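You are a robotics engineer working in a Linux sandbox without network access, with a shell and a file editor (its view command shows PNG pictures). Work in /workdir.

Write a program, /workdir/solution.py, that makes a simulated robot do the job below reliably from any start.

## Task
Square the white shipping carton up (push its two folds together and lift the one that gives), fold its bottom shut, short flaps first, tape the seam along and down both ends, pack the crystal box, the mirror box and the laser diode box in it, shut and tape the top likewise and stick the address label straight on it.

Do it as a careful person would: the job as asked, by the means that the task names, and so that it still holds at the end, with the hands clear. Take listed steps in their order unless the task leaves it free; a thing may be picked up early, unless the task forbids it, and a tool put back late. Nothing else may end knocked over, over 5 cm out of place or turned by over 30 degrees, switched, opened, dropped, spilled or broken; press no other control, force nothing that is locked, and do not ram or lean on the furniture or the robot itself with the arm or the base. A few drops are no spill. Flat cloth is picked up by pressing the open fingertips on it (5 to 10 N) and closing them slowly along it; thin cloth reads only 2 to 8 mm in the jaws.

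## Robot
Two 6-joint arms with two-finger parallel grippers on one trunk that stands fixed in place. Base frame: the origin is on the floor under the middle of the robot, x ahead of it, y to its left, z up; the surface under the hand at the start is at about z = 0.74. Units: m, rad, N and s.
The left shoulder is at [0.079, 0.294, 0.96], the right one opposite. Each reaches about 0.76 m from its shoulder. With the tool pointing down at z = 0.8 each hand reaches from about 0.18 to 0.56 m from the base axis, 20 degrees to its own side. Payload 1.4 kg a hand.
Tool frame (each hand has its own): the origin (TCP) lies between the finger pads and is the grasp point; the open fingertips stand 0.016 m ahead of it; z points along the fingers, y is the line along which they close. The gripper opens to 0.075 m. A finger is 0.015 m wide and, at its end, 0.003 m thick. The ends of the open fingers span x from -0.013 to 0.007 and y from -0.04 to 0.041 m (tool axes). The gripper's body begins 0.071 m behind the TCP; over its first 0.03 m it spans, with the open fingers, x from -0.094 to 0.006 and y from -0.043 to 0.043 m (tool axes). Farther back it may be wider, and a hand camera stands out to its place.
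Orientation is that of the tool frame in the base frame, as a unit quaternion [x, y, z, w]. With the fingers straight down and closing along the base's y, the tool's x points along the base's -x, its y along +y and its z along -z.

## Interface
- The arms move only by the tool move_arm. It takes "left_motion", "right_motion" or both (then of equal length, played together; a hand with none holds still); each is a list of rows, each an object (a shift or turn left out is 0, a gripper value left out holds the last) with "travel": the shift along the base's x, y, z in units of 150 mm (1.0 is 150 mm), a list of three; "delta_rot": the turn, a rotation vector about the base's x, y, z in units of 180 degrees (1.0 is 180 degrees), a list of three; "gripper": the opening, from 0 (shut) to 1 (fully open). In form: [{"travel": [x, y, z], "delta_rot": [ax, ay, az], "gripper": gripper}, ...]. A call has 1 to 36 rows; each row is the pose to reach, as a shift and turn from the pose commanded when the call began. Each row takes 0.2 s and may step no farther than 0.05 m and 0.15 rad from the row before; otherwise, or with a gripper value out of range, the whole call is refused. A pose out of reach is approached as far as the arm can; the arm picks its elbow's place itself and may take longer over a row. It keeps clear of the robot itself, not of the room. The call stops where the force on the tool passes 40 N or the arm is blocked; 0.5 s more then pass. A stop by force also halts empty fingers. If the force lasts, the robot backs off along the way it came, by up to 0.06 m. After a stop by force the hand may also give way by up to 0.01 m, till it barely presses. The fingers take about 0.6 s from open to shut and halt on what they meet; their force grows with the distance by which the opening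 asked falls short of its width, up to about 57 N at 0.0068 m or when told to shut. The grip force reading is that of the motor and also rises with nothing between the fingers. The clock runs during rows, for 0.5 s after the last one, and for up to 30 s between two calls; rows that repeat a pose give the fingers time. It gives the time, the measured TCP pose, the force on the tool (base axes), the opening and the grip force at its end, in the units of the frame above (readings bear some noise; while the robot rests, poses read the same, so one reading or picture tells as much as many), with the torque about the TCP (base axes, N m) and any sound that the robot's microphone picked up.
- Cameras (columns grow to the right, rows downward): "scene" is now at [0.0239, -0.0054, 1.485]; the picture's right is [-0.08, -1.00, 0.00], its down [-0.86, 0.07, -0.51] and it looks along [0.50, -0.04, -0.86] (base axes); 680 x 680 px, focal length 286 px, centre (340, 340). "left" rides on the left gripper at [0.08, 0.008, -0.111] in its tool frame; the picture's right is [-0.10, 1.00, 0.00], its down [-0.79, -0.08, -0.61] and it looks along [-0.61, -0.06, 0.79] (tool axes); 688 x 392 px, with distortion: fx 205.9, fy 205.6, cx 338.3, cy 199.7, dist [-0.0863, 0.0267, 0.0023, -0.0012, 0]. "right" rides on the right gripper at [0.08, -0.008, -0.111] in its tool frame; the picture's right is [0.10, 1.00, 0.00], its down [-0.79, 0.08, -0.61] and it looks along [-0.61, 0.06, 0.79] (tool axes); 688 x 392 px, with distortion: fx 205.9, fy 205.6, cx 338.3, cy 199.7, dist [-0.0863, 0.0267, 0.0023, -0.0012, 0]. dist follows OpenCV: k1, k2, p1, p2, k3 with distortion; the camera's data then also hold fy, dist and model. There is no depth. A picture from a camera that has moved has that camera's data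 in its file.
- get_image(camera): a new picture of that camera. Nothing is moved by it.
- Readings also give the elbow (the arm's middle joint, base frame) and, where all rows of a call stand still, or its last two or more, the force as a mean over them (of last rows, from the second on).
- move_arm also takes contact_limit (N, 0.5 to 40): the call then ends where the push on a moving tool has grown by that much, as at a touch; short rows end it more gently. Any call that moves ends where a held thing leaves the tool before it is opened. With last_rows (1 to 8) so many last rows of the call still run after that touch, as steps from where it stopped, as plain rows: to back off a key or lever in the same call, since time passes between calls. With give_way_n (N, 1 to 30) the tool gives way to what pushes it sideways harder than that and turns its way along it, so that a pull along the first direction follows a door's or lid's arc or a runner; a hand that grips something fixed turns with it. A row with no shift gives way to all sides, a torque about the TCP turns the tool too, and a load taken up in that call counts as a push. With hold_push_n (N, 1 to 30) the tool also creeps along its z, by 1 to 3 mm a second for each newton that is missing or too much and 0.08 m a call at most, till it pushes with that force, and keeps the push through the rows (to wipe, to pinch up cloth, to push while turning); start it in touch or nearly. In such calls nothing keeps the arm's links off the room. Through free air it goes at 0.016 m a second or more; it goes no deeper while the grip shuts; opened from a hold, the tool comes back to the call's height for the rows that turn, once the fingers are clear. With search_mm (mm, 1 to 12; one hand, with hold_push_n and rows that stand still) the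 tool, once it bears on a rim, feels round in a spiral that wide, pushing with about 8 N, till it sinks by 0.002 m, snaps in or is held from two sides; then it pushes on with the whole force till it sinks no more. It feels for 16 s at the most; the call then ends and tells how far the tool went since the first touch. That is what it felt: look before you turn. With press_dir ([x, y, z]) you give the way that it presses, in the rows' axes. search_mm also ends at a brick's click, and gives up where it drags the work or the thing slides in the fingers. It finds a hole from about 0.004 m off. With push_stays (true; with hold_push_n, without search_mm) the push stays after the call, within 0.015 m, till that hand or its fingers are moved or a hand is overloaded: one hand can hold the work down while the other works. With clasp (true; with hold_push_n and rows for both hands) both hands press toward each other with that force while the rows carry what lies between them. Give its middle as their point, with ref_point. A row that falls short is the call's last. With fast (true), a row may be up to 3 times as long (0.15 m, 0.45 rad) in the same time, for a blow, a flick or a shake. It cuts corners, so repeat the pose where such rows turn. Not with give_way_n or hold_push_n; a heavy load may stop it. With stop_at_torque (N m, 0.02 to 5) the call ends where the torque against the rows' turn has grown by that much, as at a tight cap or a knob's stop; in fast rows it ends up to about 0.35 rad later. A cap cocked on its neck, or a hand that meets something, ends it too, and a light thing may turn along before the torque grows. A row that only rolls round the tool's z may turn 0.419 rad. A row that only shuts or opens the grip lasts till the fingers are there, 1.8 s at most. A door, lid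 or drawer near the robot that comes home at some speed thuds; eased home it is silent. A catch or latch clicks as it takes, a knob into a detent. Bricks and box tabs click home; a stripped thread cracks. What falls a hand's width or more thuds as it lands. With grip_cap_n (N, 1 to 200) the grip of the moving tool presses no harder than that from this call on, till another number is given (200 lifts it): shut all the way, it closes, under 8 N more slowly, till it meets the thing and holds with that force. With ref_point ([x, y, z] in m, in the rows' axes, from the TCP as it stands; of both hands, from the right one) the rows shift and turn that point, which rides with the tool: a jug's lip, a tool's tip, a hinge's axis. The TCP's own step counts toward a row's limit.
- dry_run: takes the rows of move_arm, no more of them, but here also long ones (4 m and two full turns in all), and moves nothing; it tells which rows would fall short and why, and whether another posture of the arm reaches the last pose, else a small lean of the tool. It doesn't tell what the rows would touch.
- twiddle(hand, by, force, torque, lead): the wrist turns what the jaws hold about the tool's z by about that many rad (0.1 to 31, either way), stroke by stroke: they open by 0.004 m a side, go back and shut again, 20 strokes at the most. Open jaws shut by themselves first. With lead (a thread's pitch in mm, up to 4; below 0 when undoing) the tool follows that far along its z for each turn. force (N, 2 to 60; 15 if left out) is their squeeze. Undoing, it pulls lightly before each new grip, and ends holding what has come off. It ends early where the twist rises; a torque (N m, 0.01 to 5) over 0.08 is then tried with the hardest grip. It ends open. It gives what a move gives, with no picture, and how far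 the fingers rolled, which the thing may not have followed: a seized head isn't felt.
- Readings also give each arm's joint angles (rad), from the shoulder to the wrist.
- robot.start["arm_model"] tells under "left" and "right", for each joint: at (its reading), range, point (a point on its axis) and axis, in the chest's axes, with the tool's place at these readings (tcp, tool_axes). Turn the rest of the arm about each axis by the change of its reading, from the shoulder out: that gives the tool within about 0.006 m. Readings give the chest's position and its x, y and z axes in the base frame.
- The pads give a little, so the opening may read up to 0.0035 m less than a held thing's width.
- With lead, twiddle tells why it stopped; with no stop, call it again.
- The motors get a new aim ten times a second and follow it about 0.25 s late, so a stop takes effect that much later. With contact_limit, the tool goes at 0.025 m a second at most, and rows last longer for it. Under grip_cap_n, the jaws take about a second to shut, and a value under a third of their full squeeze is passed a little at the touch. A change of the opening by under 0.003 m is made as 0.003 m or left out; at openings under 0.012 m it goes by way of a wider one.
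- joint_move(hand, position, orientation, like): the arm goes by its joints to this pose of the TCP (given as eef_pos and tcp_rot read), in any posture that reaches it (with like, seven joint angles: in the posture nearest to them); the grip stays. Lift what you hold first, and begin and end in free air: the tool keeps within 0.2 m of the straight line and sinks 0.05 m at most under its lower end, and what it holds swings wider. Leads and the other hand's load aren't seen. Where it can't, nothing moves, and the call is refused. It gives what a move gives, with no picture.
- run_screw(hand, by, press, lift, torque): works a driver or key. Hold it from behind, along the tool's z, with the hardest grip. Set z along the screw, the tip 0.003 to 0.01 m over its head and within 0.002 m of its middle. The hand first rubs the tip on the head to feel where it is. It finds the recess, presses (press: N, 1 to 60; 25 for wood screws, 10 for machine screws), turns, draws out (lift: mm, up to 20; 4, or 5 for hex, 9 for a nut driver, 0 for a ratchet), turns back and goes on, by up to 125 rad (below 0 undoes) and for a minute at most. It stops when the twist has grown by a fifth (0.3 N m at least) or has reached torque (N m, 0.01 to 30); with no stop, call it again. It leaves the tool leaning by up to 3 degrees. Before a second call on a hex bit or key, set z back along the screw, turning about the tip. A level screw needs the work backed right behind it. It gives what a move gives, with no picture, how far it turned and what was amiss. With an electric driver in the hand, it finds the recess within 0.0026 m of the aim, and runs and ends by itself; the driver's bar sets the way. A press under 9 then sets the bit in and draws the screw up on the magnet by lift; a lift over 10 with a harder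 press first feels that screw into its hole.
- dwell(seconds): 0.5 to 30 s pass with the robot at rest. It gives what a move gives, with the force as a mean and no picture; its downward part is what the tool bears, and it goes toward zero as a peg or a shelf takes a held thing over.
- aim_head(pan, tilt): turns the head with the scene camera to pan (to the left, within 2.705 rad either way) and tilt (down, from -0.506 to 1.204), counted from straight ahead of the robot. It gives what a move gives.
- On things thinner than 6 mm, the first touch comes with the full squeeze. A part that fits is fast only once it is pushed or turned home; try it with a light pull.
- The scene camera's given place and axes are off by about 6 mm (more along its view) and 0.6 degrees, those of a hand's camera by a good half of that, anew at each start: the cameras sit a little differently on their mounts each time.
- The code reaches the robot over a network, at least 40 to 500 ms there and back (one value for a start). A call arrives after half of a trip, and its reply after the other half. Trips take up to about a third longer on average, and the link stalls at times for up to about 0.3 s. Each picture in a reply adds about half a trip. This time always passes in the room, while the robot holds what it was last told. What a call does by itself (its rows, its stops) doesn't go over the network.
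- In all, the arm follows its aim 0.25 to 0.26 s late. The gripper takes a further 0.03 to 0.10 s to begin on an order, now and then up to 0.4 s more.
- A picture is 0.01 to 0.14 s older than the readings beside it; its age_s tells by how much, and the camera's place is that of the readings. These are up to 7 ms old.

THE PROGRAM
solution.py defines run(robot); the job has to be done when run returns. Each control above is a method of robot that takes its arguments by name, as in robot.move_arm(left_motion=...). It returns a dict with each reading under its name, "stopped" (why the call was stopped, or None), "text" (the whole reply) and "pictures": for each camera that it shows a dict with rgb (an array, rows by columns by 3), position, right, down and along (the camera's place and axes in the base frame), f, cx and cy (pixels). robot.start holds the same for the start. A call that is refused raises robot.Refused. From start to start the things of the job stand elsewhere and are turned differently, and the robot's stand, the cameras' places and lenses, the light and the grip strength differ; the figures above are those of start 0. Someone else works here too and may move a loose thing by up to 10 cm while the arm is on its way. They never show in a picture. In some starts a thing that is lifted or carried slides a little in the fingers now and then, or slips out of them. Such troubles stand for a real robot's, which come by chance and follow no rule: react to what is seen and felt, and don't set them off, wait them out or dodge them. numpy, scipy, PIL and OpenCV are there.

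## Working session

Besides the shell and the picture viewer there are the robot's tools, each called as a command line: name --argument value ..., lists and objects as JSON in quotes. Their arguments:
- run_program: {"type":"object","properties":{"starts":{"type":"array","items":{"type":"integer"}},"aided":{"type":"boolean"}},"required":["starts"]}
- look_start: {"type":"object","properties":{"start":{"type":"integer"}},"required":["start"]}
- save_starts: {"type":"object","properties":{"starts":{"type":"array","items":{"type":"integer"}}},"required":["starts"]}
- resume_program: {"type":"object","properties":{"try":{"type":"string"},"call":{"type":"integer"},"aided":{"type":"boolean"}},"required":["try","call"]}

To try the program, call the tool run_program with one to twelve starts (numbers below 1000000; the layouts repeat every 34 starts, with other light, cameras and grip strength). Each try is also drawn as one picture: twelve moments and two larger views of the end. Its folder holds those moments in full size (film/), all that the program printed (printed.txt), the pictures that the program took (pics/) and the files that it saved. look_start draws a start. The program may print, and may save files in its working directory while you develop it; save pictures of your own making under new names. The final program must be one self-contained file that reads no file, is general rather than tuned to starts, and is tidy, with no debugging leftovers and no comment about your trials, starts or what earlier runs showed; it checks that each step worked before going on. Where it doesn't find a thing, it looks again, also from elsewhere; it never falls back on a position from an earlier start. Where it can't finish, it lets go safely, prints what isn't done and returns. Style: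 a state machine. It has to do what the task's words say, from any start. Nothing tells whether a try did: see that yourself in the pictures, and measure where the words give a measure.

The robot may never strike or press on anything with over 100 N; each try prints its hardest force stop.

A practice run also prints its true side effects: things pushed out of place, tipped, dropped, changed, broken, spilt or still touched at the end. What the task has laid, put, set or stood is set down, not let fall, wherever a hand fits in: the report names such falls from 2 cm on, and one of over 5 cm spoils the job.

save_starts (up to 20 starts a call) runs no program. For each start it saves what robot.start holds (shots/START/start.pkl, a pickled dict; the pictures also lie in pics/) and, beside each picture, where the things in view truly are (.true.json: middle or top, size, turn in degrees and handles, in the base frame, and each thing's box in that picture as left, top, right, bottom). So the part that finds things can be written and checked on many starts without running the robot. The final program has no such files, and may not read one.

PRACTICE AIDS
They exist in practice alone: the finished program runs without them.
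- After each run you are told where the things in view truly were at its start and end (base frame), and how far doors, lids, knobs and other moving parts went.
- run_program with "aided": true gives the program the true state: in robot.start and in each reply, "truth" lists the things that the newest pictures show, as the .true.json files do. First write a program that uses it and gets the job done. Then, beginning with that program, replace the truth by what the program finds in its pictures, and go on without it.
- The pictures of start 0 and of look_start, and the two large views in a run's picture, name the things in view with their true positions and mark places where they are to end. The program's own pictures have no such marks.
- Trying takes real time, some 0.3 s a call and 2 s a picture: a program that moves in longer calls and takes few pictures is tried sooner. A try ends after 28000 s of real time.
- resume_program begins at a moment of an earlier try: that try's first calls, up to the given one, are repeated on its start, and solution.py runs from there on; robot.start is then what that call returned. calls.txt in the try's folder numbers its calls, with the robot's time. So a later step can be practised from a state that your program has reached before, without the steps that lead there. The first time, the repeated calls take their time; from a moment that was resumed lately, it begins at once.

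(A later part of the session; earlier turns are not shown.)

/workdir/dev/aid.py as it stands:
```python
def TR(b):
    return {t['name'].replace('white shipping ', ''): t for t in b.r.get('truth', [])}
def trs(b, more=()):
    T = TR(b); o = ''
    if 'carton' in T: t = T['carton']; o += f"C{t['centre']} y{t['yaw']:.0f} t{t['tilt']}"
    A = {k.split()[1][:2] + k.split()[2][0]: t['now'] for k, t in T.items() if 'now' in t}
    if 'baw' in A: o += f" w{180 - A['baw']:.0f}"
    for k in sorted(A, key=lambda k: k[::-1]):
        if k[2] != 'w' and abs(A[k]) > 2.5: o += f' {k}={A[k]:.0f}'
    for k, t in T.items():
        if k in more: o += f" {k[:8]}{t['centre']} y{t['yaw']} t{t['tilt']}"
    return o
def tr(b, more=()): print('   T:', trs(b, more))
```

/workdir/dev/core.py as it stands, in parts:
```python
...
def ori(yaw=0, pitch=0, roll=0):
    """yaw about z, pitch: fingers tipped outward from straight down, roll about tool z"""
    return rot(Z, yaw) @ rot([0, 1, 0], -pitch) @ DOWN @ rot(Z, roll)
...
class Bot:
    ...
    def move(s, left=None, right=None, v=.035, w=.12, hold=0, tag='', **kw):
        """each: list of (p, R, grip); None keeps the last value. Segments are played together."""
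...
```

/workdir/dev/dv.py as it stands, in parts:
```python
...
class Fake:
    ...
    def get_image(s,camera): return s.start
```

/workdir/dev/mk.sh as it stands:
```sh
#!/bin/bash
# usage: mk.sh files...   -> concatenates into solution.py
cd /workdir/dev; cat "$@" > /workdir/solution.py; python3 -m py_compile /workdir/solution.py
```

View /workdir/pics/a.png

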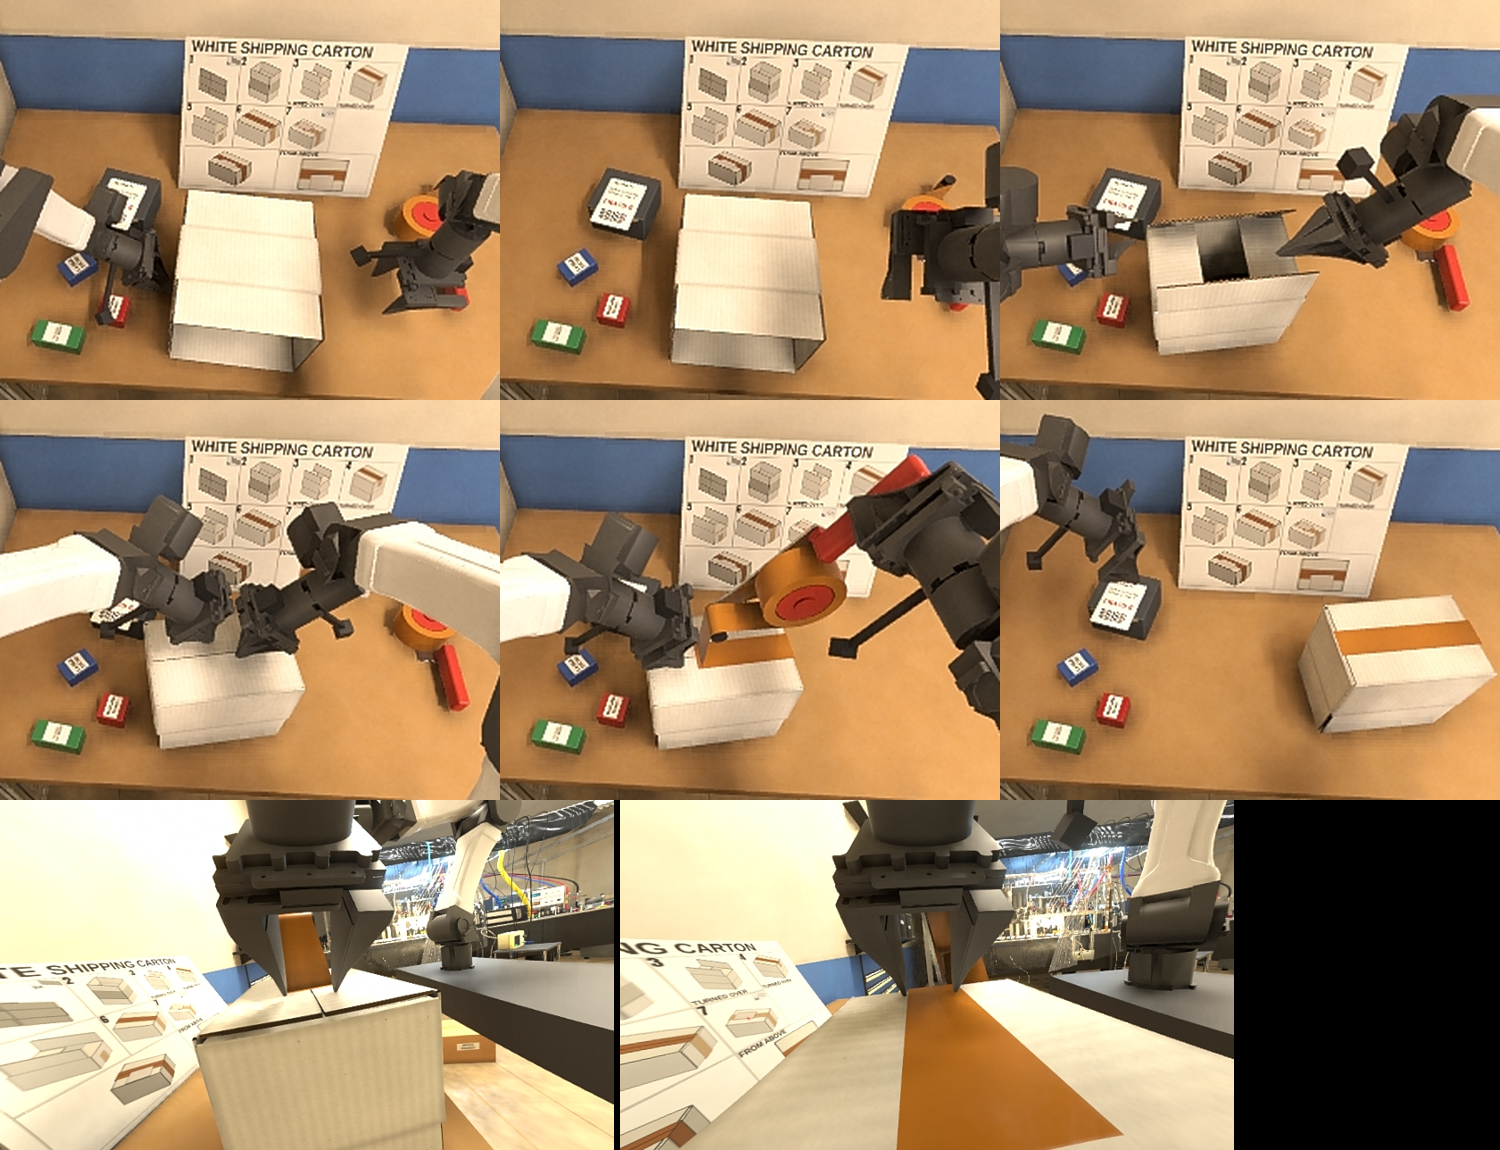

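```bash
cd /workdir; ls runs/053*/ runs/053*/pics | tail -30; cat runs/053*/pics/$(ls runs/053*/pics | grep json | tail -1); cat dev/cam.py | head -40
cat > dev/e21.py <<'P'
import pickle
def run(robot):
    b=Bot(robot); D=[]
    def shot(cam,tag):
        r=robot.get_image(camera=cam); D.append(dict(tag=tag,cam=cam,pic=r['pictures'][cam],truth=r.get('truth'),read={k:v for k,v in b.r.items() if k.startswith(('left_','right_','chest','head'))}))
    print(robot.start['head pan, tilt'])
    robot.aim_head(pan=-.2,tilt=1.1)
    b.move(left=[([.24,.31,1.0],ori(0,5),0)],right=[([.22,-.48,1.0],ori(-45,5),0)],hold=1); shot('scene','home')
    b.move(left=[([.33,.15,.95],ori(-45,40)),([.38,.02,.86],ori(-70,50))],right=[([.33,-.35,.95],ori(45,40)),([.38,-.2,.86],ori(70,50))],hold=1); shot('scene','c1')
    b.move(left=[([.48,.02,.93],ori(-70,50))],right=[([.48,-.2,.93],ori(70,50))],hold=1); shot('scene','c2')
    b.move(left=[([.32,-.02,.93],ori(-90,45))],right=[([.32,-.2,.93],ori(90,45))],hold=1); shot('scene','c3')
    b.move(left=[([.38,.2,.93],ori(0,15),.075)],right=[([.38,-.42,.93],ori(0,15),.075)],hold=1); shot('left','h');shot('right','h')
    pickle.dump(D,open('shots.pkl','wb'))
P
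dev/mk.sh core.py aid.py e21.py
```

```text
runs/053_start20/:
calls.txt
cmds.txt
film
film.png
pics
printed.txt
solution.py

runs/053_start20/pics:
291_right.json
291_right.png
293_left.json
293_left.png
295_left.json
295_left.png
299_left.json
299_left.png
301_left.json
301_left.png
303_left.json
303_left.png
305_left.json
305_left.png
307_left.json
307_left.png
308_scene.json
308_scene.png
{"position": [0.0255, 0.0037, 1.4865], "right": [0.0539, -0.9985, -0.0001], "down": [-0.8499, -0.0458, -0.525], "along": [0.5242, 0.0284, -0.8511], "f": 259.0, "cx": 340.0, "cy": 340.0, "age_s": 0.028}class Cam:
    def __init__(s, d):
        s.rgb = d.get('rgb'); s.p = np.array(d['position'], float)
        s.R = Rot.from_matrix(np.column_stack([d['right'], d['down'], d['along']])).as_matrix()
        s.K = np.array([[d['f'], 0, d['cx']], [0, d.get('fy', d['f']), d['cy']], [0, 0, 1.]])
        s.dist = np.array(d.get('dist', np.zeros(5)), float)
    def px(s, P):
        c = (np.asarray(P, float) - s.p) @ s.R
        x = c[..., 0] / np.maximum(c[..., 2], 1e-3); y = c[..., 1] / np.maximum(c[..., 2], 1e-3)
        k1, k2, p1, p2, k3 = s.dist; r2 = x * x + y * y; k = 1 + r2 * (k1 + r2 * (k2 + r2 * k3))
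        u = x * k + 2 * p1 * x * y + p2 * (r2 + 2 * x * x); v = y * k + p1 * (r2 + 2 * y * y) + 2 * p2 * x * y
        return np.stack([u * s.K[0, 0] + s.K[0, 2], v * s.K[1, 1] + s.K[1, 2]], -1)
    def ray(s, uv):
        uv = np.asarray(uv, float)
        n = cv2.undistortPointsIter(uv.reshape(-1, 1, 2), s.K, s.dist, None, None, (3, 30, 1e-6)).reshape(-1, 2)
        return (np.c_[n, np.ones(len(n))] @ s.R.T).reshape(uv.shape[:-1] + (3,))
    def on(s, uv, z=.74, n=Z):
        d = s.ray(uv)
        return s.p + d * ((z - s.p @ n) / (d @ n))[..., None]
    def rectify(s, o, ex, ey, nx, ny):
        g = np.asarray(o) + np.arange(nx)[None, :, None] * np.asarray(ex) + np.arange(ny)[:, None, None] * np.asarray(ey)
        m = s.px(g).astype(np.float32)
        return cv2.remap(s.rgb, m[..., 0], m[..., 1], cv2.INTER_CUBIC)
```

run_program --starts '[0,1,2,3,4,5,6,7,8,9,10,11]' --aided true

```text
start 0: the program ran to its end; ended at 17 s after 12 calls; force stops 0; side effects: none; picture: runs/054_start0/film.png
truly, at the start (base frame, m): white shipping carton middle [0.437, -0.125, 0.742], turned -103.0 degrees; crystal box middle [0.468, 0.185, 0.757], turned 37.0 degrees; white shipping carton inside top [0.394, -0.115, 0.818], turned -103.0 degrees; mirror box middle [0.447, 0.085, 0.757], turned 26.0 degrees; laser diode box middle [0.326, 0.143, 0.755], turned 22.0 degrees; address label middle [0.585, 0.142, 0.815], turned -89.0 degrees; white shipping carton front bottom flap middle [0.35, -0.105, 0.742], turned to 0.0 degrees (shut 90.0, open 0.0); white shipping carton left bottom flap middle [0.362, -0.072, 0.748], turned to 0.0 degrees (shut 90.0, open 0.0); white shipping carton back bottom flap middle [0.316, -0.251, 0.751], turned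 to 0.0 degrees (shut 90.0, open 0.0); white shipping carton left wall middle [0.445, -0.091, 0.748], turned to 2.0 degrees (shut 90.0, open 0.0); white shipping carton back wall middle [0.403, -0.271, 0.751], turned to 178.0 degrees (shut 90.0, open 0.0); white shipping carton left top flap middle [0.528, -0.11, 0.748], turned to 0.0 degrees (shut 90.0, open 0.0); white shipping carton front top flap middle [0.523, -0.145, 0.742], turned to 0.0 degrees (shut 90.0, open 0.0); white shipping carton back top flap middle [0.489, -0.291, 0.751], turned to 0.0 degrees (shut 90.0, open 0.0); label feeder middle [0.611, 0.142, 0.777], turned -89.0 degrees
truly, at the end (base frame, m): white shipping carton middle [0.437, -0.125, 0.742], turned -103.0 degrees; crystal box middle [0.468, 0.185, 0.757], turned 37.0 degrees; white shipping carton inside top [0.394, -0.115, 0.818], turned -103.0 degrees; mirror box middle [0.447, 0.085, 0.757], turned 26.0 degrees; laser diode box middle [0.326, 0.143, 0.755], turned 22.0 degrees; address label middle [0.585, 0.142, 0.815], turned -89.0 degrees; red tape gun middle [0.436, -0.529, 0.769], turned 7.0 degrees; white shipping carton right wall middle [0.395, -0.305, 0.744], turned to 2.0 degrees (shut 90.0, open 0.0); white shipping carton right top flap middle [0.478, -0.324, 0.744], turned to -0.0 degrees (shut 90.0, open 0.0); white shipping carton back wall middle [0.403, -0.271, 0.751], turned to 178.0 degrees (shut 90.0, open 0.0); white shipping carton right bottom flap middle [0.312, -0.286, 0.744], turned to -0.0 degrees (shut 90.0, open 0.0); white shipping carton back top flap middle [0.489, -0.291, 0.751], turned to 0.0 degrees (shut 90.0, open 0.0); white shipping carton back bottom flap middle [0.316, -0.251, 0.751],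 turned to 0.0 degrees (shut 90.0, open 0.0); label feeder middle [0.611, 0.142, 0.777], turned -89.0 degrees; white shipping carton left bottom flap middle [0.362, -0.072, 0.748], turned to 0.0 degrees (shut 90.0, open 0.0); white shipping carton left wall middle [0.445, -0.091, 0.748], turned to 2.0 degrees (shut 90.0, open 0.0)
truly, parts that move: white shipping carton front bottom flap turns from 90 (shut) to 0 (open) degrees: 0 at the start, 0 to 0 on the way, 0 at the end; white shipping carton left bottom flap turns from 90 (shut) to 0 (open) degrees: 0 at the start, 0 to 0 on the way, 0 at the end; white shipping carton back bottom flap turns from 90 (shut) to 0 (open) degrees: 0 at the start, 0 to 0 on the way, 0 at the end; white shipping carton left wall turns from 90 (shut) to 0 (open) degrees: 2 at the start, 2 to 2 on the way, 2 at the end; white shipping carton back wall turns from 90 (shut) to 0 (open) degrees: 178 at the start, 178 to 178 on the way, 178 at the end; white shipping carton left top flap turns from 90 (shut) to 0 (open) degrees: 0 at the start, 0 to 0 on the way, 0 at the end; white shipping carton front top flap turns from 90 (shut) to 0 (open) degrees: 0 at the start, 0 to 0 on the way, 0 at the end; white shipping carton back top flap turns from 90 (shut) to 0 (open) degrees: 0 at the start, 0 to 0 on the way, 0 at the end
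[-0.077, 1.04]
[4.1]  l: p[0.242, 0.311, 1.0] e[2, 1, 0] a0.3 F[1.3, -1.2, 0.7] g0.0000/40.7 r: p[0.22, -0.48, 1.0] e[0, 0, 0] a0.5 F[-0.9, 1.0, -0.6] g0.0000/44.1 
[9.1]  l: p[0.379, 0.023, 0.862] e[-1, 3, 2] a0.5 F[-2.1, 0.2, 0.2] g0.0000/40.6 r: p[0.381, -0.2, 0.862] e[1, -1, 2] a0.4 F[-1.3, 0.3, 1.1] g0.0000/43.9 
[10.8]  l: p[0.478, 0.018, 0.93] e[-2, -2, 0] a0.3 F[-5.5, 1.8, -0.7] g0.0000/40.5 r: p[0.479, -0.202, 0.93] e[-1, -2, 0] a0.1 F[-0.8, 1.3, -0.1] g0.0000/43.8 
[12.7]  l: p[0.319, -0.023, 0.93] e[-1, -3, 0] a0.4 F[0.3, -1.1, 0.5] g0.0000/40.8 r: p[0.323, -0.202, 0.93] e[3, -2, 0] a0.4 F[1.8, -0.7, -0.1] g0.0000/43.9 
[16.4]  l: p[0.38, 0.197, 0.931] e[0, -3, 1] a0.5 F[1.7, -0.3, 0.4] g0.0749/0.0 r: p[0.381, -0.42, 0.93] e[1, 0, 0] a0.4 F[-0.6, 1.8, -0.6] g0.0749/0.0

start 1: the program ran to its end; ended at 19 s after 12 calls; force stops 0; side effects: none; picture: runs/054_start1/film.png
truly, at the start (base frame, m): white shipping carton middle [0.477, -0.109, 0.742], turned -76.0 degrees; crystal box middle [0.322, 0.25, 0.757], turned 158.0 degrees; white shipping carton inside top [0.434, -0.12, 0.818], turned -76.0 degrees; mirror box middle [0.473, 0.154, 0.757], turned 129.0 degrees; laser diode box middle [0.307, 0.017, 0.755], turned 83.0 degrees; address label middle [0.586, 0.11, 0.815], turned -108.0 degrees; white shipping carton left bottom flap middle [0.386, -0.096, 0.748], turned to 0.0 degrees (shut 90.0, open 0.0); white shipping carton front bottom flap middle [0.391, -0.131, 0.742], turned to 0.0 degrees (shut 90.0, open 0.0); white shipping carton left wall middle [0.468, -0.075, 0.748], turned to 2.0 degrees (shut 90.0, open 0.0); white shipping carton back bottom flap middle [0.427, -0.276, 0.751], turned to 0.0 degrees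 (shut 90.0, open 0.0); white shipping carton back wall middle [0.513, -0.254, 0.751], turned to 178.0 degrees (shut 90.0, open 0.0); white shipping carton left top flap middle [0.551, -0.054, 0.748], turned to 0.0 degrees (shut 90.0, open 0.0); white shipping carton front top flap middle [0.563, -0.087, 0.742], turned to 0.0 degrees (shut 90.0, open 0.0); label feeder middle [0.61, 0.102, 0.777], turned -108.0 degrees; white shipping carton back top flap middle [0.599, -0.233, 0.751], turned to 0.0 degrees (shut 90.0, open 0.0); red tape gun middle [0.472, -0.453, 0.769], turned 19.0 degrees
truly, at the end (base frame, m): white shipping carton middle [0.477, -0.109, 0.742], turned -76.0 degrees; crystal box middle [0.322, 0.25, 0.757], turned 158.0 degrees; white shipping carton inside top [0.434, -0.12, 0.818], turned -76.0 degrees; mirror box middle [0.473, 0.154, 0.757], turned 129.0 degrees; laser diode box middle [0.307, 0.017, 0.755], turned 83.0 degrees; address label middle [0.586, 0.11, 0.815], turned -108.0 degrees; red tape gun middle [0.472, -0.453, 0.769], turned 19.0 degrees; white shipping carton back bottom flap middle [0.427, -0.276, 0.751], turned to 0.0 degrees (shut 90.0, open 0.0); white shipping carton back wall middle [0.513, -0.254, 0.751], turned to 178.0 degrees (shut 90.0, open 0.0); label feeder middle [0.61, 0.102, 0.777], turned -108.0 degrees; white shipping carton left wall middle [0.468, -0.075, 0.748], turned to 2.0 degrees (shut 90.0, open 0.0); white shipping carton back top flap middle [0.599, -0.233, 0.751], turned to 0.0 degrees (shut 90.0, open 0.0); white shipping carton left bottom flap middle [0.386, -0.096, 0.748], turned to 0.0 degrees (shut 90.0, open 0.0); white shipping carton front bottom flap middle [0.391, -0.131, 0.742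], turned to 0.0 degrees (shut 90.0, open 0.0); white shipping carton left top flap middle [0.551, -0.054, 0.748], turned to 0.0 degrees (shut 90.0, open 0.0); white shipping carton front top flap middle [0.563, -0.087, 0.742], turned to 0.0 degrees (shut 90.0, open 0.0)
truly, parts that move: white shipping carton left bottom flap turns from 90 (shut) to 0 (open) degrees: 0 at the start, 0 to 0 on the way, 0 at the end; white shipping carton front bottom flap turns from 90 (shut) to 0 (open) degrees: 0 at the start, 0 to 0 on the way, 0 at the end; white shipping carton left wall turns from 90 (shut) to 0 (open) degrees: 2 at the start, 2 to 2 on the way, 2 at the end; white shipping carton back bottom flap turns from 90 (shut) to 0 (open) degrees: 0 at the start, 0 to 0 on the way, 0 at the end; white shipping carton back wall turns from 90 (shut) to 0 (open) degrees: 178 at the start, 178 to 178 on the way, 178 at the end; white shipping carton left top flap turns from 90 (shut) to 0 (open) degrees: 0 at the start, 0 to 0 on the way, 0 at the end; white shipping carton front top flap turns from 90 (shut) to 0 (open) degrees: 0 at the start, 0 to 0 on the way, 0 at the end; white shipping carton back top flap turns from 90 (shut) to 0 (open) degrees: 0 at the start, 0 to 0 on the way, 0 at the end
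[-0.012, 0.942]
[4.4]  l: p[0.242, 0.31, 1.0] e[2, 0, 0] a0.5 F[0.7, -0.4, 1.2] g0.0000/35.5 r: p[0.22, -0.479, 0.999] e[0, 1, -1] a0.5 F[-0.3, 0.7, -0.8] g0.0000/39.8 
[9.7]  l: p[0.38, 0.021, 0.859] e[-1, 1, -1] a0.7 F[-1.2, 1.0, -0.1] g0.0000/36.2 r: p[0.379, -0.202, 0.859] e[-1, -2, -1] a0.5 F[-0.8, -1.3, 0.1] g0.0000/40.5 
[11.8]  l: p[0.477, 0.02, 0.932] e[-3, 0, 2] a0.3 F[-2.3, 0.7, 0.4] g0.0000/36.4 r: p[0.478, -0.201, 0.932] e[-2, -1, 2] a0.6 F[-2.3, 0.4, -1.1] g0.0000/40.2 
[14.1]  l: p[0.32, -0.02, 0.929] e[0, 1, -1] a0.2 F[1.7, -1.5, 0.9] g0.0000/35.6 r: p[0.322, -0.2, 0.929] e[2, 0, -1] a0.5 F[0.9, -0.5, 1.0] g0.0000/39.9 
[18.1]  l: p[0.38, 0.199, 0.93] e[0, -1, 0] a0.6 F[-1.8, 0.6, 0.2] g0.0745/0.1 r: p[0.38, -0.419, 0.93] e[0, 1, 0] a0.5 F[-1.0, 0.4, 0.3] g0.0750/0.2

start 2: the program ran to its end; ended at 18 s after 12 calls; force stops 0; side effects: none; picture: runs/054_start2/film.png
truly, at the start (base frame, m): crystal box middle [0.487, 0.108, 0.757], turned 2.0 degrees; white shipping carton inside top [0.414, -0.269, 0.818], turned -132.0 degrees; mirror box middle [0.476, -0.053, 0.757], turned -175.0 degrees; laser diode box middle [0.346, -0.086, 0.755], turned -66.0 degrees; address label middle [0.57, -0.101, 0.815], turned -139.0 degrees; white shipping carton back bottom flap middle [0.281, -0.351, 0.751], turned to 0.0 degrees (shut 90.0, open 0.0); white shipping carton front bottom flap middle [0.382, -0.239, 0.742], turned to 0.0 degrees (shut 90.0, open 0.0); white shipping carton right bottom flap middle [0.261, -0.379, 0.744], turned to -0.0 degrees (shut 90.0, open 0.0); white shipping carton back wall middle [0.347, -0.41, 0.751], turned to 178.0 degrees (shut 90.0, open 0.0); white shipping carton left bottom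 flap middle [0.408, -0.216, 0.748], turned to 0.0 degrees (shut 90.0, open 0.0); white shipping carton left wall middle [0.471, -0.273, 0.748], turned to 2.0 degrees (shut 90.0, open 0.0); white shipping carton back top flap middle [0.413, -0.47, 0.751], turned to 0.0 degrees (shut 90.0, open 0.0); white shipping carton front top flap middle [0.514, -0.358, 0.742], turned to 0.0 degrees (shut 90.0, open 0.0); white shipping carton left top flap middle [0.534, -0.329, 0.748], turned to 0.0 degrees (shut 90.0, open 0.0); label feeder middle [0.587, -0.12, 0.777], turned -139.0 degrees; leaflet middle [0.446, -0.637, 0.873], turned -136.0 degrees
truly, at the end (base frame, m): white shipping carton middle [0.448, -0.299, 0.742], turned -132.0 degrees; crystal box middle [0.487, 0.108, 0.757], turned 2.0 degrees; white shipping carton inside top [0.414, -0.269, 0.818], turned -132.0 degrees; mirror box middle [0.476, -0.053, 0.757], turned -175.0 degrees; laser diode box middle [0.346, -0.086, 0.755], turned -66.0 degrees; address label middle [0.57, -0.101, 0.815], turned -139.0 degrees; white shipping carton back wall middle [0.347, -0.41, 0.751], turned to 178.0 degrees (shut 90.0, open 0.0); white shipping carton back top flap middle [0.413, -0.47, 0.751], turned to 0.0 degrees (shut 90.0, open 0.0); white shipping carton back bottom flap middle [0.281, -0.351, 0.751], turned to 0.0 degrees (shut 90.0, open 0.0); white shipping carton front top flap middle [0.514, -0.358, 0.742], turned to 0.0 degrees (shut 90.0, open 0.0); leaflet middle [0.446, -0.637, 0.873], turned -136.0 degrees; white shipping carton left wall middle [0.471, -0.273, 0.748], turned to 2.0 degrees (shut 90.0, open 0.0); white shipping carton left top flap middle [0.534, -0.329, 0.748], turned to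 0.0 degrees (shut 90.0, open 0.0); white shipping carton front bottom flap middle [0.382, -0.239, 0.742], turned to 0.0 degrees (shut 90.0, open 0.0); white shipping carton left bottom flap middle [0.408, -0.216, 0.748], turned to 0.0 degrees (shut 90.0, open 0.0); label feeder middle [0.587, -0.12, 0.777], turned -139.0 degrees
truly, parts that move: white shipping carton back bottom flap turns from 90 (shut) to 0 (open) degrees: 0 at the start, 0 to 0 on the way, 0 at the end; white shipping carton front bottom flap turns from 90 (shut) to 0 (open) degrees: 0 at the start, 0 to 0 on the way, 0 at the end; white shipping carton right bottom flap turns from 90 (shut) to 0 (open) degrees: -0 at the start, -0 to -0 on the way, -0 at the end; white shipping carton back wall turns from 90 (shut) to 0 (open) degrees: 178 at the start, 178 to 178 on the way, 178 at the end; white shipping carton left bottom flap turns from 90 (shut) to 0 (open) degrees: 0 at the start, 0 to 0 on the way, 0 at the end; white shipping carton left wall turns from 90 (shut) to 0 (open) degrees: 2 at the start, 2 to 2 on the way, 2 at the end; white shipping carton back top flap turns from 90 (shut) to 0 (open) degrees: 0 at the start, 0 to 0 on the way, 0 at the end; white shipping carton front top flap turns from 90 (shut) to 0 (open) degrees: 0 at the start, 0 to 0 on the way, 0 at the end
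[-0.246, 1.019]
[3.9]  l: p[0.241, 0.308, 1.0] e[1, -2, 0] a0.6 F[0.3, -0.7, 0.3] g0.0000/33.8 r: p[0.219, -0.48, 0.998] e[-1, 0, -2] a0.2 F[-0.9, 0.8, -1.4] g0.0000/40.0 
[9.1]  l: p[0.379, 0.023, 0.86] e[-1, 3, 0] a0.6 F[-1.1, 0.0, 0.4] g0.0000/33.6 r: p[0.38, -0.202, 0.862] e[-1, -2, 2] a0.3 F[-1.1, -0.2, -0.4] g0.0000/39.7 
[11.1]  l: p[0.479, 0.02, 0.931] e[-1, 0, 1] a0.3 F[-3.1, 0.6, -0.3] g0.0000/33.6 r: p[0.478, -0.202, 0.932] e[-2, -2, 2] a0.3 F[-1.4, 1.2, -1.0] g0.0000/40.5 
[13.2]  l: p[0.324, -0.023, 0.928] e[4, -3, -3] a0.5 F[1.3, -0.6, 0.4] g0.0000/33.8 r: p[0.324, -0.198, 0.931] e[4, 2, 1] a0.5 F[-0.6, -0.3, 0.1] g0.0000/39.9 
[17.2]  l: p[0.379, 0.199, 0.931] e[-1, -1, 1] a0.7 F[-1.0, 0.0, -0.5] g0.0745/0.1 r: p[0.379, -0.418, 0.93] e[-1, 2, 0] a0.4 F[-1.4, 1.1, -0.9] g0.0750/0.1

start 3: the program ran to its end; ended at 20 s after 12 calls; force stops 0; side effects: none; picture: runs/054_start3/film.png
truly, at the start (base frame, m): crystal box middle [0.417, 0.199, 0.757], turned -83.0 degrees; white shipping carton inside top [0.456, -0.083, 0.818], turned -95.0 degrees; mirror box middle [0.514, 0.112, 0.757], turned -53.0 degrees; laser diode box middle [0.465, 0.287, 0.755], turned -76.0 degrees; address label middle [0.655, 0.12, 0.815], turned -90.0 degrees; white shipping carton front bottom flap middle [0.412, -0.079, 0.742], turned to 0.0 degrees (shut 90.0, open 0.0); white shipping carton left bottom flap middle [0.419, -0.045, 0.748], turned to 0.0 degrees (shut 90.0, open 0.0); white shipping carton back bottom flap middle [0.4, -0.229, 0.751], turned to 0.0 degrees (shut 90.0, open 0.0); white shipping carton left wall middle [0.504, -0.052, 0.748], turned to 2.0 degrees (shut 90.0, open 0.0); white shipping carton back wall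 middle [0.488, -0.236, 0.751], turned to 178.0 degrees (shut 90.0, open 0.0); white shipping carton left top flap middle [0.588, -0.059, 0.748], turned to 0.0 degrees (shut 90.0, open 0.0); white shipping carton front top flap middle [0.589, -0.094, 0.742], turned to 0.0 degrees (shut 90.0, open 0.0); white shipping carton back top flap middle [0.577, -0.243, 0.751], turned to 0.0 degrees (shut 90.0, open 0.0)
truly, at the end (base frame, m): white shipping carton middle [0.501, -0.087, 0.742], turned -95.0 degrees; crystal box middle [0.417, 0.199, 0.757], turned -83.0 degrees; white shipping carton inside top [0.456, -0.083, 0.818], turned -95.0 degrees; mirror box middle [0.514, 0.112, 0.757], turned -53.0 degrees; laser diode box middle [0.465, 0.287, 0.755], turned -76.0 degrees; address label middle [0.655, 0.12, 0.815], turned -90.0 degrees; white shipping carton right bottom flap middle [0.401, -0.264, 0.744], turned to -0.0 degrees (shut 90.0, open 0.0); white shipping carton right wall middle [0.486, -0.271, 0.744], turned to 2.0 degrees (shut 90.0, open 0.0); white shipping carton back bottom flap middle [0.4, -0.229, 0.751], turned to 0.0 degrees (shut 90.0, open 0.0); red tape gun middle [0.554, -0.486, 0.769], turned 10.0 degrees; white shipping carton back wall middle [0.488, -0.236, 0.751], turned to 178.0 degrees (shut 90.0, open 0.0); white shipping carton left bottom flap middle [0.419, -0.045, 0.748], turned to 0.0 degrees (shut 90.0, open 0.0); white shipping carton back top flap middle [0.577, -0.243, 0.751], turned to 0.0 degrees (shut 90.0, open 0.0); white shipping carton left wall middle [0.504, -0.052, 0.748], turned to 2.0 degrees (shut 90.0, open 0.0); white shipping carton front bottom flap middle [0.412, -0.079, 0.742], turned to 0.0 degrees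 (shut 90.0, open 0.0); label feeder middle [0.681, 0.12, 0.777], turned -90.0 degrees
truly, parts that move: white shipping carton front bottom flap turns from 90 (shut) to 0 (open) degrees: 0 at the start, 0 to 0 on the way, 0 at the end; white shipping carton left bottom flap turns from 90 (shut) to 0 (open) degrees: 0 at the start, 0 to 0 on the way, 0 at the end; white shipping carton back bottom flap turns from 90 (shut) to 0 (open) degrees: 0 at the start, 0 to 0 on the way, 0 at the end; white shipping carton left wall turns from 90 (shut) to 0 (open) degrees: 2 at the start, 2 to 2 on the way, 2 at the end; white shipping carton back wall turns from 90 (shut) to 0 (open) degrees: 178 at the start, 178 to 178 on the way, 178 at the end; white shipping carton left top flap turns from 90 (shut) to 0 (open) degrees: 0 at the start, 0 to 0 on the way, 0 at the end; white shipping carton front top flap turns from 90 (shut) to 0 (open) degrees: 0 at the start, 0 to 0 on the way, 0 at the end; white shipping carton back top flap turns from 90 (shut) to 0 (open) degrees: 0 at the start, 0 to 0 on the way, 0 at the end
[0.143, 0.951]
[4.7]  l: p[0.24, 0.311, 0.999] e[0, 1, -1] a0.3 F[0.4, -0.3, -0.6] g0.0000/39.0 r: p[0.22, -0.476, 0.998] e[1, 4, -2] a0.4 F[-2.8, 3.1, -1.8] g0.0000/37.1 
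[10.1]  l: p[0.38, 0.021, 0.862] e[0, 1, 2] a0.6 F[-0.6, 0.5, 0.2] g0.0000/38.6 r: p[0.38, -0.203, 0.86] e[1, -3, 0] a0.5 F[-1.5, -0.7, -0.7] g0.0000/36.7 
[12.2]  l: p[0.478, 0.022, 0.931] e[-2, 2, 1] a0.4 F[-4.2, 1.4, -0.5] g0.0000/39.4 r: p[0.48, -0.202, 0.933] e[0, -2, 3] a0.6 F[-1.9, 0.7, -0.6] g0.0000/36.5 
[14.6]  l: p[0.322, -0.02, 0.928] e[2, -1, -2] a0.3 F[0.6, -0.8, 0.1] g0.0000/39.5 r: p[0.32, -0.199, 0.93] e[0, 1, 0] a0.8 F[0.9, 0.6, -1.0] g0.0000/36.7 
[18.7]  l: p[0.38, 0.199, 0.93] e[0, -1, 0] a0.4 F[-2.2, 0.8, -0.4] g0.0748/0.1 r: p[0.38, -0.418, 0.931] e[0, 2, 1] a0.8 F[-3.1, 1.5, -1.8] g0.0751/0.0

start 4: the program ran to its end; ended at 19 s after 12 calls; force stops 0; side effects: none; picture: runs/054_start4/film.png
truly, at the start (base frame, m): crystal box middle [0.371, 0.115, 0.757], turned -167.0 degrees; white shipping carton inside top [0.453, -0.094, 0.818], turned -100.0 degrees; mirror box middle [0.28, -0.001, 0.757], turned -119.0 degrees; laser diode box middle [0.464, 0.254, 0.755], turned -8.0 degrees; address label middle [0.523, 0.136, 0.815], turned -103.0 degrees; white shipping carton left bottom flap middle [0.42, -0.053, 0.748], turned to 0.0 degrees (shut 90.0, open 0.0); label feeder middle [0.548, 0.131, 0.777], turned -103.0 degrees; white shipping carton front bottom flap middle [0.41, -0.087, 0.742], turned to 0.0 degrees (shut 90.0, open 0.0); white shipping carton back bottom flap middle [0.384, -0.235, 0.751], turned to 0.0 degrees (shut 90.0, open 0.0); white shipping carton left wall middle [0.503, -0.067, 0.748], turned to 2.0 degrees (shut 90.0, open 0.0); white shipping carton back wall middle [0.472, -0.25, 0.751], turned to 178.0 degrees (shut 90.0, open 0.0); white shipping carton left top flap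 middle [0.587, -0.082, 0.748], turned to 0.0 degrees (shut 90.0, open 0.0); white shipping carton front top flap middle [0.585, -0.117, 0.742], turned to 0.0 degrees (shut 90.0, open 0.0); white shipping carton back top flap middle [0.56, -0.265, 0.751], turned to 0.0 degrees (shut 90.0, open 0.0)
truly, at the end (base frame, m): white shipping carton middle [0.497, -0.102, 0.742], turned -100.0 degrees; crystal box middle [0.371, 0.115, 0.757], turned -167.0 degrees; white shipping carton inside top [0.453, -0.094, 0.818], turned -100.0 degrees; mirror box middle [0.28, -0.001, 0.757], turned -119.0 degrees; laser diode box middle [0.464, 0.254, 0.755], turned -8.0 degrees; address label middle [0.523, 0.136, 0.815], turned -103.0 degrees; white shipping carton right bottom flap middle [0.382, -0.27, 0.744], turned to -0.0 degrees (shut 90.0, open 0.0); label feeder middle [0.548, 0.131, 0.777], turned -103.0 degrees; white shipping carton right wall middle [0.466, -0.284, 0.744], turned to 2.0 degrees (shut 90.0, open 0.0); white shipping carton back bottom flap middle [0.384, -0.235, 0.751], turned to 0.0 degrees (shut 90.0, open 0.0); red tape gun middle [0.537, -0.502, 0.769], turned -9.0 degrees; white shipping carton back wall middle [0.472, -0.25, 0.751], turned to 178.0 degrees (shut 90.0, open 0.0); white shipping carton back top flap middle [0.56, -0.265, 0.751], turned to 0.0 degrees (shut 90.0, open 0.0); white shipping carton left bottom flap middle [0.42, -0.053, 0.748], turned to 0.0 degrees (shut 90.0, open 0.0); white shipping carton front bottom flap middle [0.41, -0.087, 0.742], turned to 0.0 degrees (shut 90.0, open 0.0); white shipping carton left wall middle [0.503, -0.067, 0.748], turned to 2.0 degrees (shut 90.0, open 0.0)
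truly, parts that move: white shipping carton left bottom flap turns from 90 (shut) to 0 (open) degrees: 0 at the start, 0 to 0 on the way, 0 at the end; white shipping carton front bottom flap turns from 90 (shut) to 0 (open) degrees: 0 at the start, 0 to 0 on the way, 0 at the end; white shipping carton back bottom flap turns from 90 (shut) to 0 (open) degrees: 0 at the start, 0 to 0 on the way, 0 at the end; white shipping carton left wall turns from 90 (shut) to 0 (open) degrees: 2 at the start, 2 to 2 on the way, 2 at the end; white shipping carton back wall turns from 90 (shut) to 0 (open) degrees: 178 at the start, 178 to 178 on the way, 178 at the end; white shipping carton left top flap turns from 90 (shut) to 0 (open) degrees: 0 at the start, 0 to 0 on the way, 0 at the end; white shipping carton front top flap turns from 90 (shut) to 0 (open) degrees: 0 at the start, 0 to 0 on the way, 0 at the end; white shipping carton back top flap turns from 90 (shut) to 0 (open) degrees: 0 at the start, 0 to 0 on the way, 0 at the end
[0.0, 1.08]
[4.4]  l: p[0.241, 0.311, 1.0] e[1, 1, 0] a0.4 F[1.0, -0.9, 0.2] g0.0000/34.6 r: p[0.217, -0.48, 1.002] e[-3, 1, 2] a0.3 F[-1.1, 0.7, -1.6] g0.0000/35.5 
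[9.6]  l: p[0.379, 0.022, 0.86] e[-1, 2, 0] a0.4 F[-1.6, 1.0, 0.0] g0.0000/35.1 r: p[0.378, -0.202, 0.86] e[-2, -2, 0] a0.5 F[-0.7, -1.3, 0.8] g0.0000/35.5 
[11.6]  l: p[0.477, 0.02, 0.932] e[-3, 0, 2] a0.4 F[-2.7, 0.5, -0.3] g0.0000/35.1 r: p[0.477, -0.199, 0.929] e[-3, 1, -1] a0.6 F[-2.6, -0.4, -0.2] g0.0000/35.4 
[13.9]  l: p[0.322, -0.019, 0.931] e[2, 1, 1] a0.5 F[2.0, -0.7, -0.8] g0.0000/34.9 r: p[0.321, -0.2, 0.929] e[1, 0, -1] a0.6 F[0.2, 0.2, 0.5] g0.0000/35.6 
[17.9]  l: p[0.379, 0.199, 0.931] e[-1, -1, 1] a0.3 F[-2.5, 0.1, -0.1] g0.0750/0.1 r: p[0.379, -0.419, 0.93] e[-1, 1, 0] a0.7 F[-1.4, 0.1, -0.8] g0.0750/0.1

start 5: the program ran to its end; ended at 18 s after 12 calls; force stops 0; side effects: none; picture: runs/054_start5/film.png
truly, at the start (base frame, m): white shipping carton middle [0.41, -0.045, 0.742], turned -90.0 degrees; crystal box middle [0.313, 0.121, 0.757], turned 116.0 degrees; white shipping carton inside top [0.365, -0.045, 0.818], turned -90.0 degrees; mirror box middle [0.416, 0.134, 0.757], turned -150.0 degrees; laser diode box middle [0.382, 0.327, 0.755], turned 46.0 degrees; address label middle [0.505, 0.17, 0.815], turned -90.0 degrees; white shipping carton left bottom flap middle [0.325, -0.01, 0.748], turned to 0.0 degrees (shut 90.0, open 0.0); white shipping carton front bottom flap middle [0.321, -0.045, 0.742], turned to 0.0 degrees (shut 90.0, open 0.0); white shipping carton back bottom flap middle [0.321, -0.195, 0.751], turned to 0.0 degrees (shut 90.0, open 0.0); white shipping carton left wall middle [0.41, -0.01, 0.748], turned to 2.0 degrees (shut 90.0, open 0.0); label feeder middle [0.531, 0.17, 0.777], turned -90.0 degrees; white shipping carton back wall middle [0.41, -0.195, 0.751], turned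 to 178.0 degrees (shut 90.0, open 0.0); white shipping carton left top flap middle [0.495, -0.01, 0.748], turned to 0.0 degrees (shut 90.0, open 0.0); white shipping carton front top flap middle [0.499, -0.045, 0.742], turned to 0.0 degrees (shut 90.0, open 0.0); white shipping carton back top flap middle [0.499, -0.195, 0.751], turned to 0.0 degrees (shut 90.0, open 0.0)
truly, at the end (base frame, m): white shipping carton middle [0.41, -0.045, 0.742], turned -90.0 degrees; crystal box middle [0.313, 0.121, 0.757], turned 116.0 degrees; white shipping carton inside top [0.365, -0.045, 0.818], turned -90.0 degrees; mirror box middle [0.416, 0.134, 0.757], turned -150.0 degrees; laser diode box middle [0.382, 0.327, 0.755], turned 46.0 degrees; address label middle [0.505, 0.17, 0.815], turned -90.0 degrees; red tape gun middle [0.404, -0.436, 0.769], turned 10.0 degrees; label feeder middle [0.531, 0.17, 0.777], turned -90.0 degrees; white shipping carton right wall middle [0.41, -0.23, 0.744], turned to 2.0 degrees (shut 90.0, open 0.0); white shipping carton right bottom flap middle [0.325, -0.23, 0.744], turned to -0.0 degrees (shut 90.0, open 0.0); white shipping carton left wall middle [0.41, -0.01, 0.748], turned to 2.0 degrees (shut 90.0, open 0.0); white shipping carton left bottom flap middle [0.325, -0.01, 0.748], turned to 0.0 degrees (shut 90.0, open 0.0); white shipping carton back wall middle [0.41, -0.195, 0.751], turned to 178.0 degrees (shut 90.0, open 0.0); white shipping carton right top flap middle [0.495, -0.23, 0.744], turned to -0.0 degrees (shut 90.0, open 0.0); white shipping carton back bottom flap middle [0.321, -0.195, 0.751], turned to 0.0 degrees (shut 90.0, open 0.0); white shipping carton left top flap middle [0.495, -0.01, 0.748], turned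 to 0.0 degrees (shut 90.0, open 0.0)
truly, parts that move: white shipping carton left bottom flap turns from 90 (shut) to 0 (open) degrees: 0 at the start, 0 to 0 on the way, 0 at the end; white shipping carton front bottom flap turns from 90 (shut) to 0 (open) degrees: 0 at the start, 0 to 0 on the way, 0 at the end; white shipping carton back bottom flap turns from 90 (shut) to 0 (open) degrees: 0 at the start, 0 to 0 on the way, 0 at the end; white shipping carton left wall turns from 90 (shut) to 0 (open) degrees: 2 at the start, 2 to 2 on the way, 2 at the end; white shipping carton back wall turns from 90 (shut) to 0 (open) degrees: 178 at the start, 178 to 178 on the way, 178 at the end; white shipping carton left top flap turns from 90 (shut) to 0 (open) degrees: 0 at the start, 0 to 0 on the way, 0 at the end; white shipping carton front top flap turns from 90 (shut) to 0 (open) degrees: 0 at the start, 0 to 0 on the way, 0 at the end; white shipping carton back top flap turns from 90 (shut) to 0 (open) degrees: 0 at the start, 0 to 0 on the way, 0 at the end
[0.276, 1.047]
[4.8]  l: p[0.242, 0.31, 1.0] e[2, 0, 0] a0.7 F[0.1, 0.5, -0.5] g0.0000/38.9 r: p[0.217, -0.478, 1.001] e[-3, 2, 1] a0.3 F[0.0, 1.3, -0.5] g0.0000/34.7 
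[9.8]  l: p[0.379, 0.024, 0.859] e[-1, 4, -1] a0.6 F[-1.2, 1.0, -0.5] g0.0000/39.1 r: p[0.378, -0.202, 0.86] e[-2, -2, 0] a0.4 F[-0.9, 0.3, -0.2] g0.0000/34.7 
[11.5]  l: p[0.478, 0.021, 0.93] e[-2, 1, 0] a0.2 F[0.2, 0.3, 0.4] g0.0000/39.5 r: p[0.478, -0.2, 0.93] e[-2, 0, 0] a0.3 F[-1.8, 0.4, -0.3] g0.0000/34.1 
[13.5]  l: p[0.322, -0.02, 0.929] e[2, 0, -1] a0.2 F[1.1, -0.3, 0.5] g0.0000/38.9 r: p[0.322, -0.2, 0.93] e[2, 1, 0] a0.3 F[1.7, -1.3, -0.2] g0.0000/34.6 
[17.2]  l: p[0.379, 0.199, 0.931] e[-1, -1, 1] a0.3 F[-1.4, 0.5, -0.8] g0.0750/0.1 r: p[0.38, -0.418, 0.931] e[0, 2, 1] a0.7 F[-1.9, 1.2, -0.2] g0.0750/0.1

start 6: the program ran to its end; ended at 18 s after 12 calls; force stops 0; side effects: none; picture: runs/054_start6/film.png
truly, at the start (base frame, m): white shipping carton middle [0.493, -0.066, 0.742], turned -97.0 degrees; crystal box middle [0.383, 0.244, 0.757], turned 105.0 degrees; white shipping carton inside top [0.448, -0.06, 0.818], turned -97.0 degrees; mirror box middle [0.393, 0.116, 0.757], turned -168.0 degrees; laser diode box middle [0.306, 0.132, 0.755], turned -134.0 degrees; address label middle [0.58, 0.163, 0.815], turned -103.0 degrees; white shipping carton front bottom flap middle [0.405, -0.054, 0.742], turned to 0.0 degrees (shut 90.0, open 0.0); white shipping carton left bottom flap middle [0.413, -0.02, 0.748], turned to 0.0 degrees (shut 90.0, open 0.0); white shipping carton back bottom flap middle [0.386, -0.203, 0.751], turned to 0.0 degrees (shut 90.0, open 0.0); label feeder middle [0.605, 0.157, 0.777], turned -103.0 degrees; white shipping carton left wall middle [0.497, -0.031, 0.748], turned to 2.0 degrees (shut 90.0, open 0.0); white shipping carton back wall middle [0.474, -0.214, 0.751], turned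 to 178.0 degrees (shut 90.0, open 0.0); white shipping carton left top flap middle [0.581, -0.041, 0.748], turned to 0.0 degrees (shut 90.0, open 0.0); white shipping carton front top flap middle [0.581, -0.077, 0.742], turned to 0.0 degrees (shut 90.0, open 0.0); white shipping carton back top flap middle [0.562, -0.225, 0.751], turned to 0.0 degrees (shut 90.0, open 0.0)
truly, at the end (base frame, m): white shipping carton middle [0.493, -0.066, 0.742], turned -97.0 degrees; crystal box middle [0.383, 0.244, 0.757], turned 105.0 degrees; white shipping carton inside top [0.448, -0.06, 0.818], turned -97.0 degrees; mirror box middle [0.393, 0.116, 0.757], turned -168.0 degrees; laser diode box middle [0.306, 0.132, 0.755], turned -134.0 degrees; address label middle [0.58, 0.163, 0.815], turned -103.0 degrees; red tape gun middle [0.467, -0.421, 0.769], turned 28.0 degrees; white shipping carton right bottom flap middle [0.385, -0.238, 0.744], turned to -0.0 degrees (shut 90.0, open 0.0); white shipping carton right wall middle [0.469, -0.249, 0.744], turned to 2.0 degrees (shut 90.0, open 0.0); white shipping carton back bottom flap middle [0.386, -0.203, 0.751], turned to 0.0 degrees (shut 90.0, open 0.0); label feeder middle [0.605, 0.157, 0.777], turned -103.0 degrees; white shipping carton back wall middle [0.474, -0.214, 0.751], turned to 178.0 degrees (shut 90.0, open 0.0); white shipping carton left bottom flap middle [0.413, -0.02, 0.748], turned to 0.0 degrees (shut 90.0, open 0.0); white shipping carton back top flap middle [0.562, -0.225, 0.751], turned to 0.0 degrees (shut 90.0, open 0.0); white shipping carton left wall middle [0.497, -0.031, 0.748], turned to 2.0 degrees (shut 90.0, open 0.0); white shipping carton front bottom flap middle [0.405, -0.054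, 0.742], turned to 0.0 degrees (shut 90.0, open 0.0)
truly, parts that move: white shipping carton front bottom flap turns from 90 (shut) to 0 (open) degrees: 0 at the start, 0 to 0 on the way, 0 at the end; white shipping carton left bottom flap turns from 90 (shut) to 0 (open) degrees: 0 at the start, 0 to 0 on the way, 0 at the end; white shipping carton back bottom flap turns from 90 (shut) to 0 (open) degrees: 0 at the start, 0 to 0 on the way, 0 at the end; white shipping carton left wall turns from 90 (shut) to 0 (open) degrees: 2 at the start, 2 to 2 on the way, 2 at the end; white shipping carton back wall turns from 90 (shut) to 0 (open) degrees: 178 at the start, 178 to 178 on the way, 178 at the end; white shipping carton left top flap turns from 90 (shut) to 0 (open) degrees: 0 at the start, 0 to 0 on the way, 0 at the end; white shipping carton front top flap turns from 90 (shut) to 0 (open) degrees: 0 at the start, 0 to 0 on the way, 0 at the end; white shipping carton back top flap turns from 90 (shut) to 0 (open) degrees: 0 at the start, 0 to 0 on the way, 0 at the end
[0.129, 1.025]
[4.8]  l: p[0.242, 0.31, 1.0] e[2, -1, 0] a0.4 F[0.9, -0.4, 0.5] g0.0000/43.6 r: p[0.22, -0.479, 1.002] e[0, 1, 2] a0.5 F[0.3, 0.4, 0.4] g0.0000/38.6 
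[9.9]  l: p[0.38, 0.023, 0.859] e[0, 3, -1] a0.7 F[-1.3, -0.3, 0.9] g0.0000/43.4 r: p[0.38, -0.202, 0.86] e[0, -2, 0] a0.4 F[1.4, 0.4, -0.4] g0.0000/38.5 
[11.8]  l: p[0.479, 0.018, 0.93] e[-1, -2, 0] a0.4 F[-1.9, 0.9, 0.4] g0.0000/43.8 r: p[0.478, -0.201, 0.93] e[-2, -1, 0] a0.5 F[-2.4, -0.5, 0.7] g0.0000/39.1 
[14.0]  l: p[0.321, -0.019, 0.929] e[1, 1, -1] a0.4 F[1.3, -1.6, 0.2] g0.0000/43.8 r: p[0.324, -0.198, 0.929] e[4, 2, -1] a0.3 F[0.8, -1.0, 0.4] g0.0000/38.7 
[17.9]  l: p[0.38, 0.199, 0.931] e[0, -1, 1] a0.3 F[-4.1, 0.6, -1.5] g0.0748/0.0 r: p[0.381, -0.419, 0.93] e[1, 1, 0] a0.5 F[0.8, 0.0, -0.2] g0.0745/0.0

start 7: the program ran to its end; ended at 20 s after 12 calls; force stops 0; side effects: none; picture: runs/054_start7/film.png
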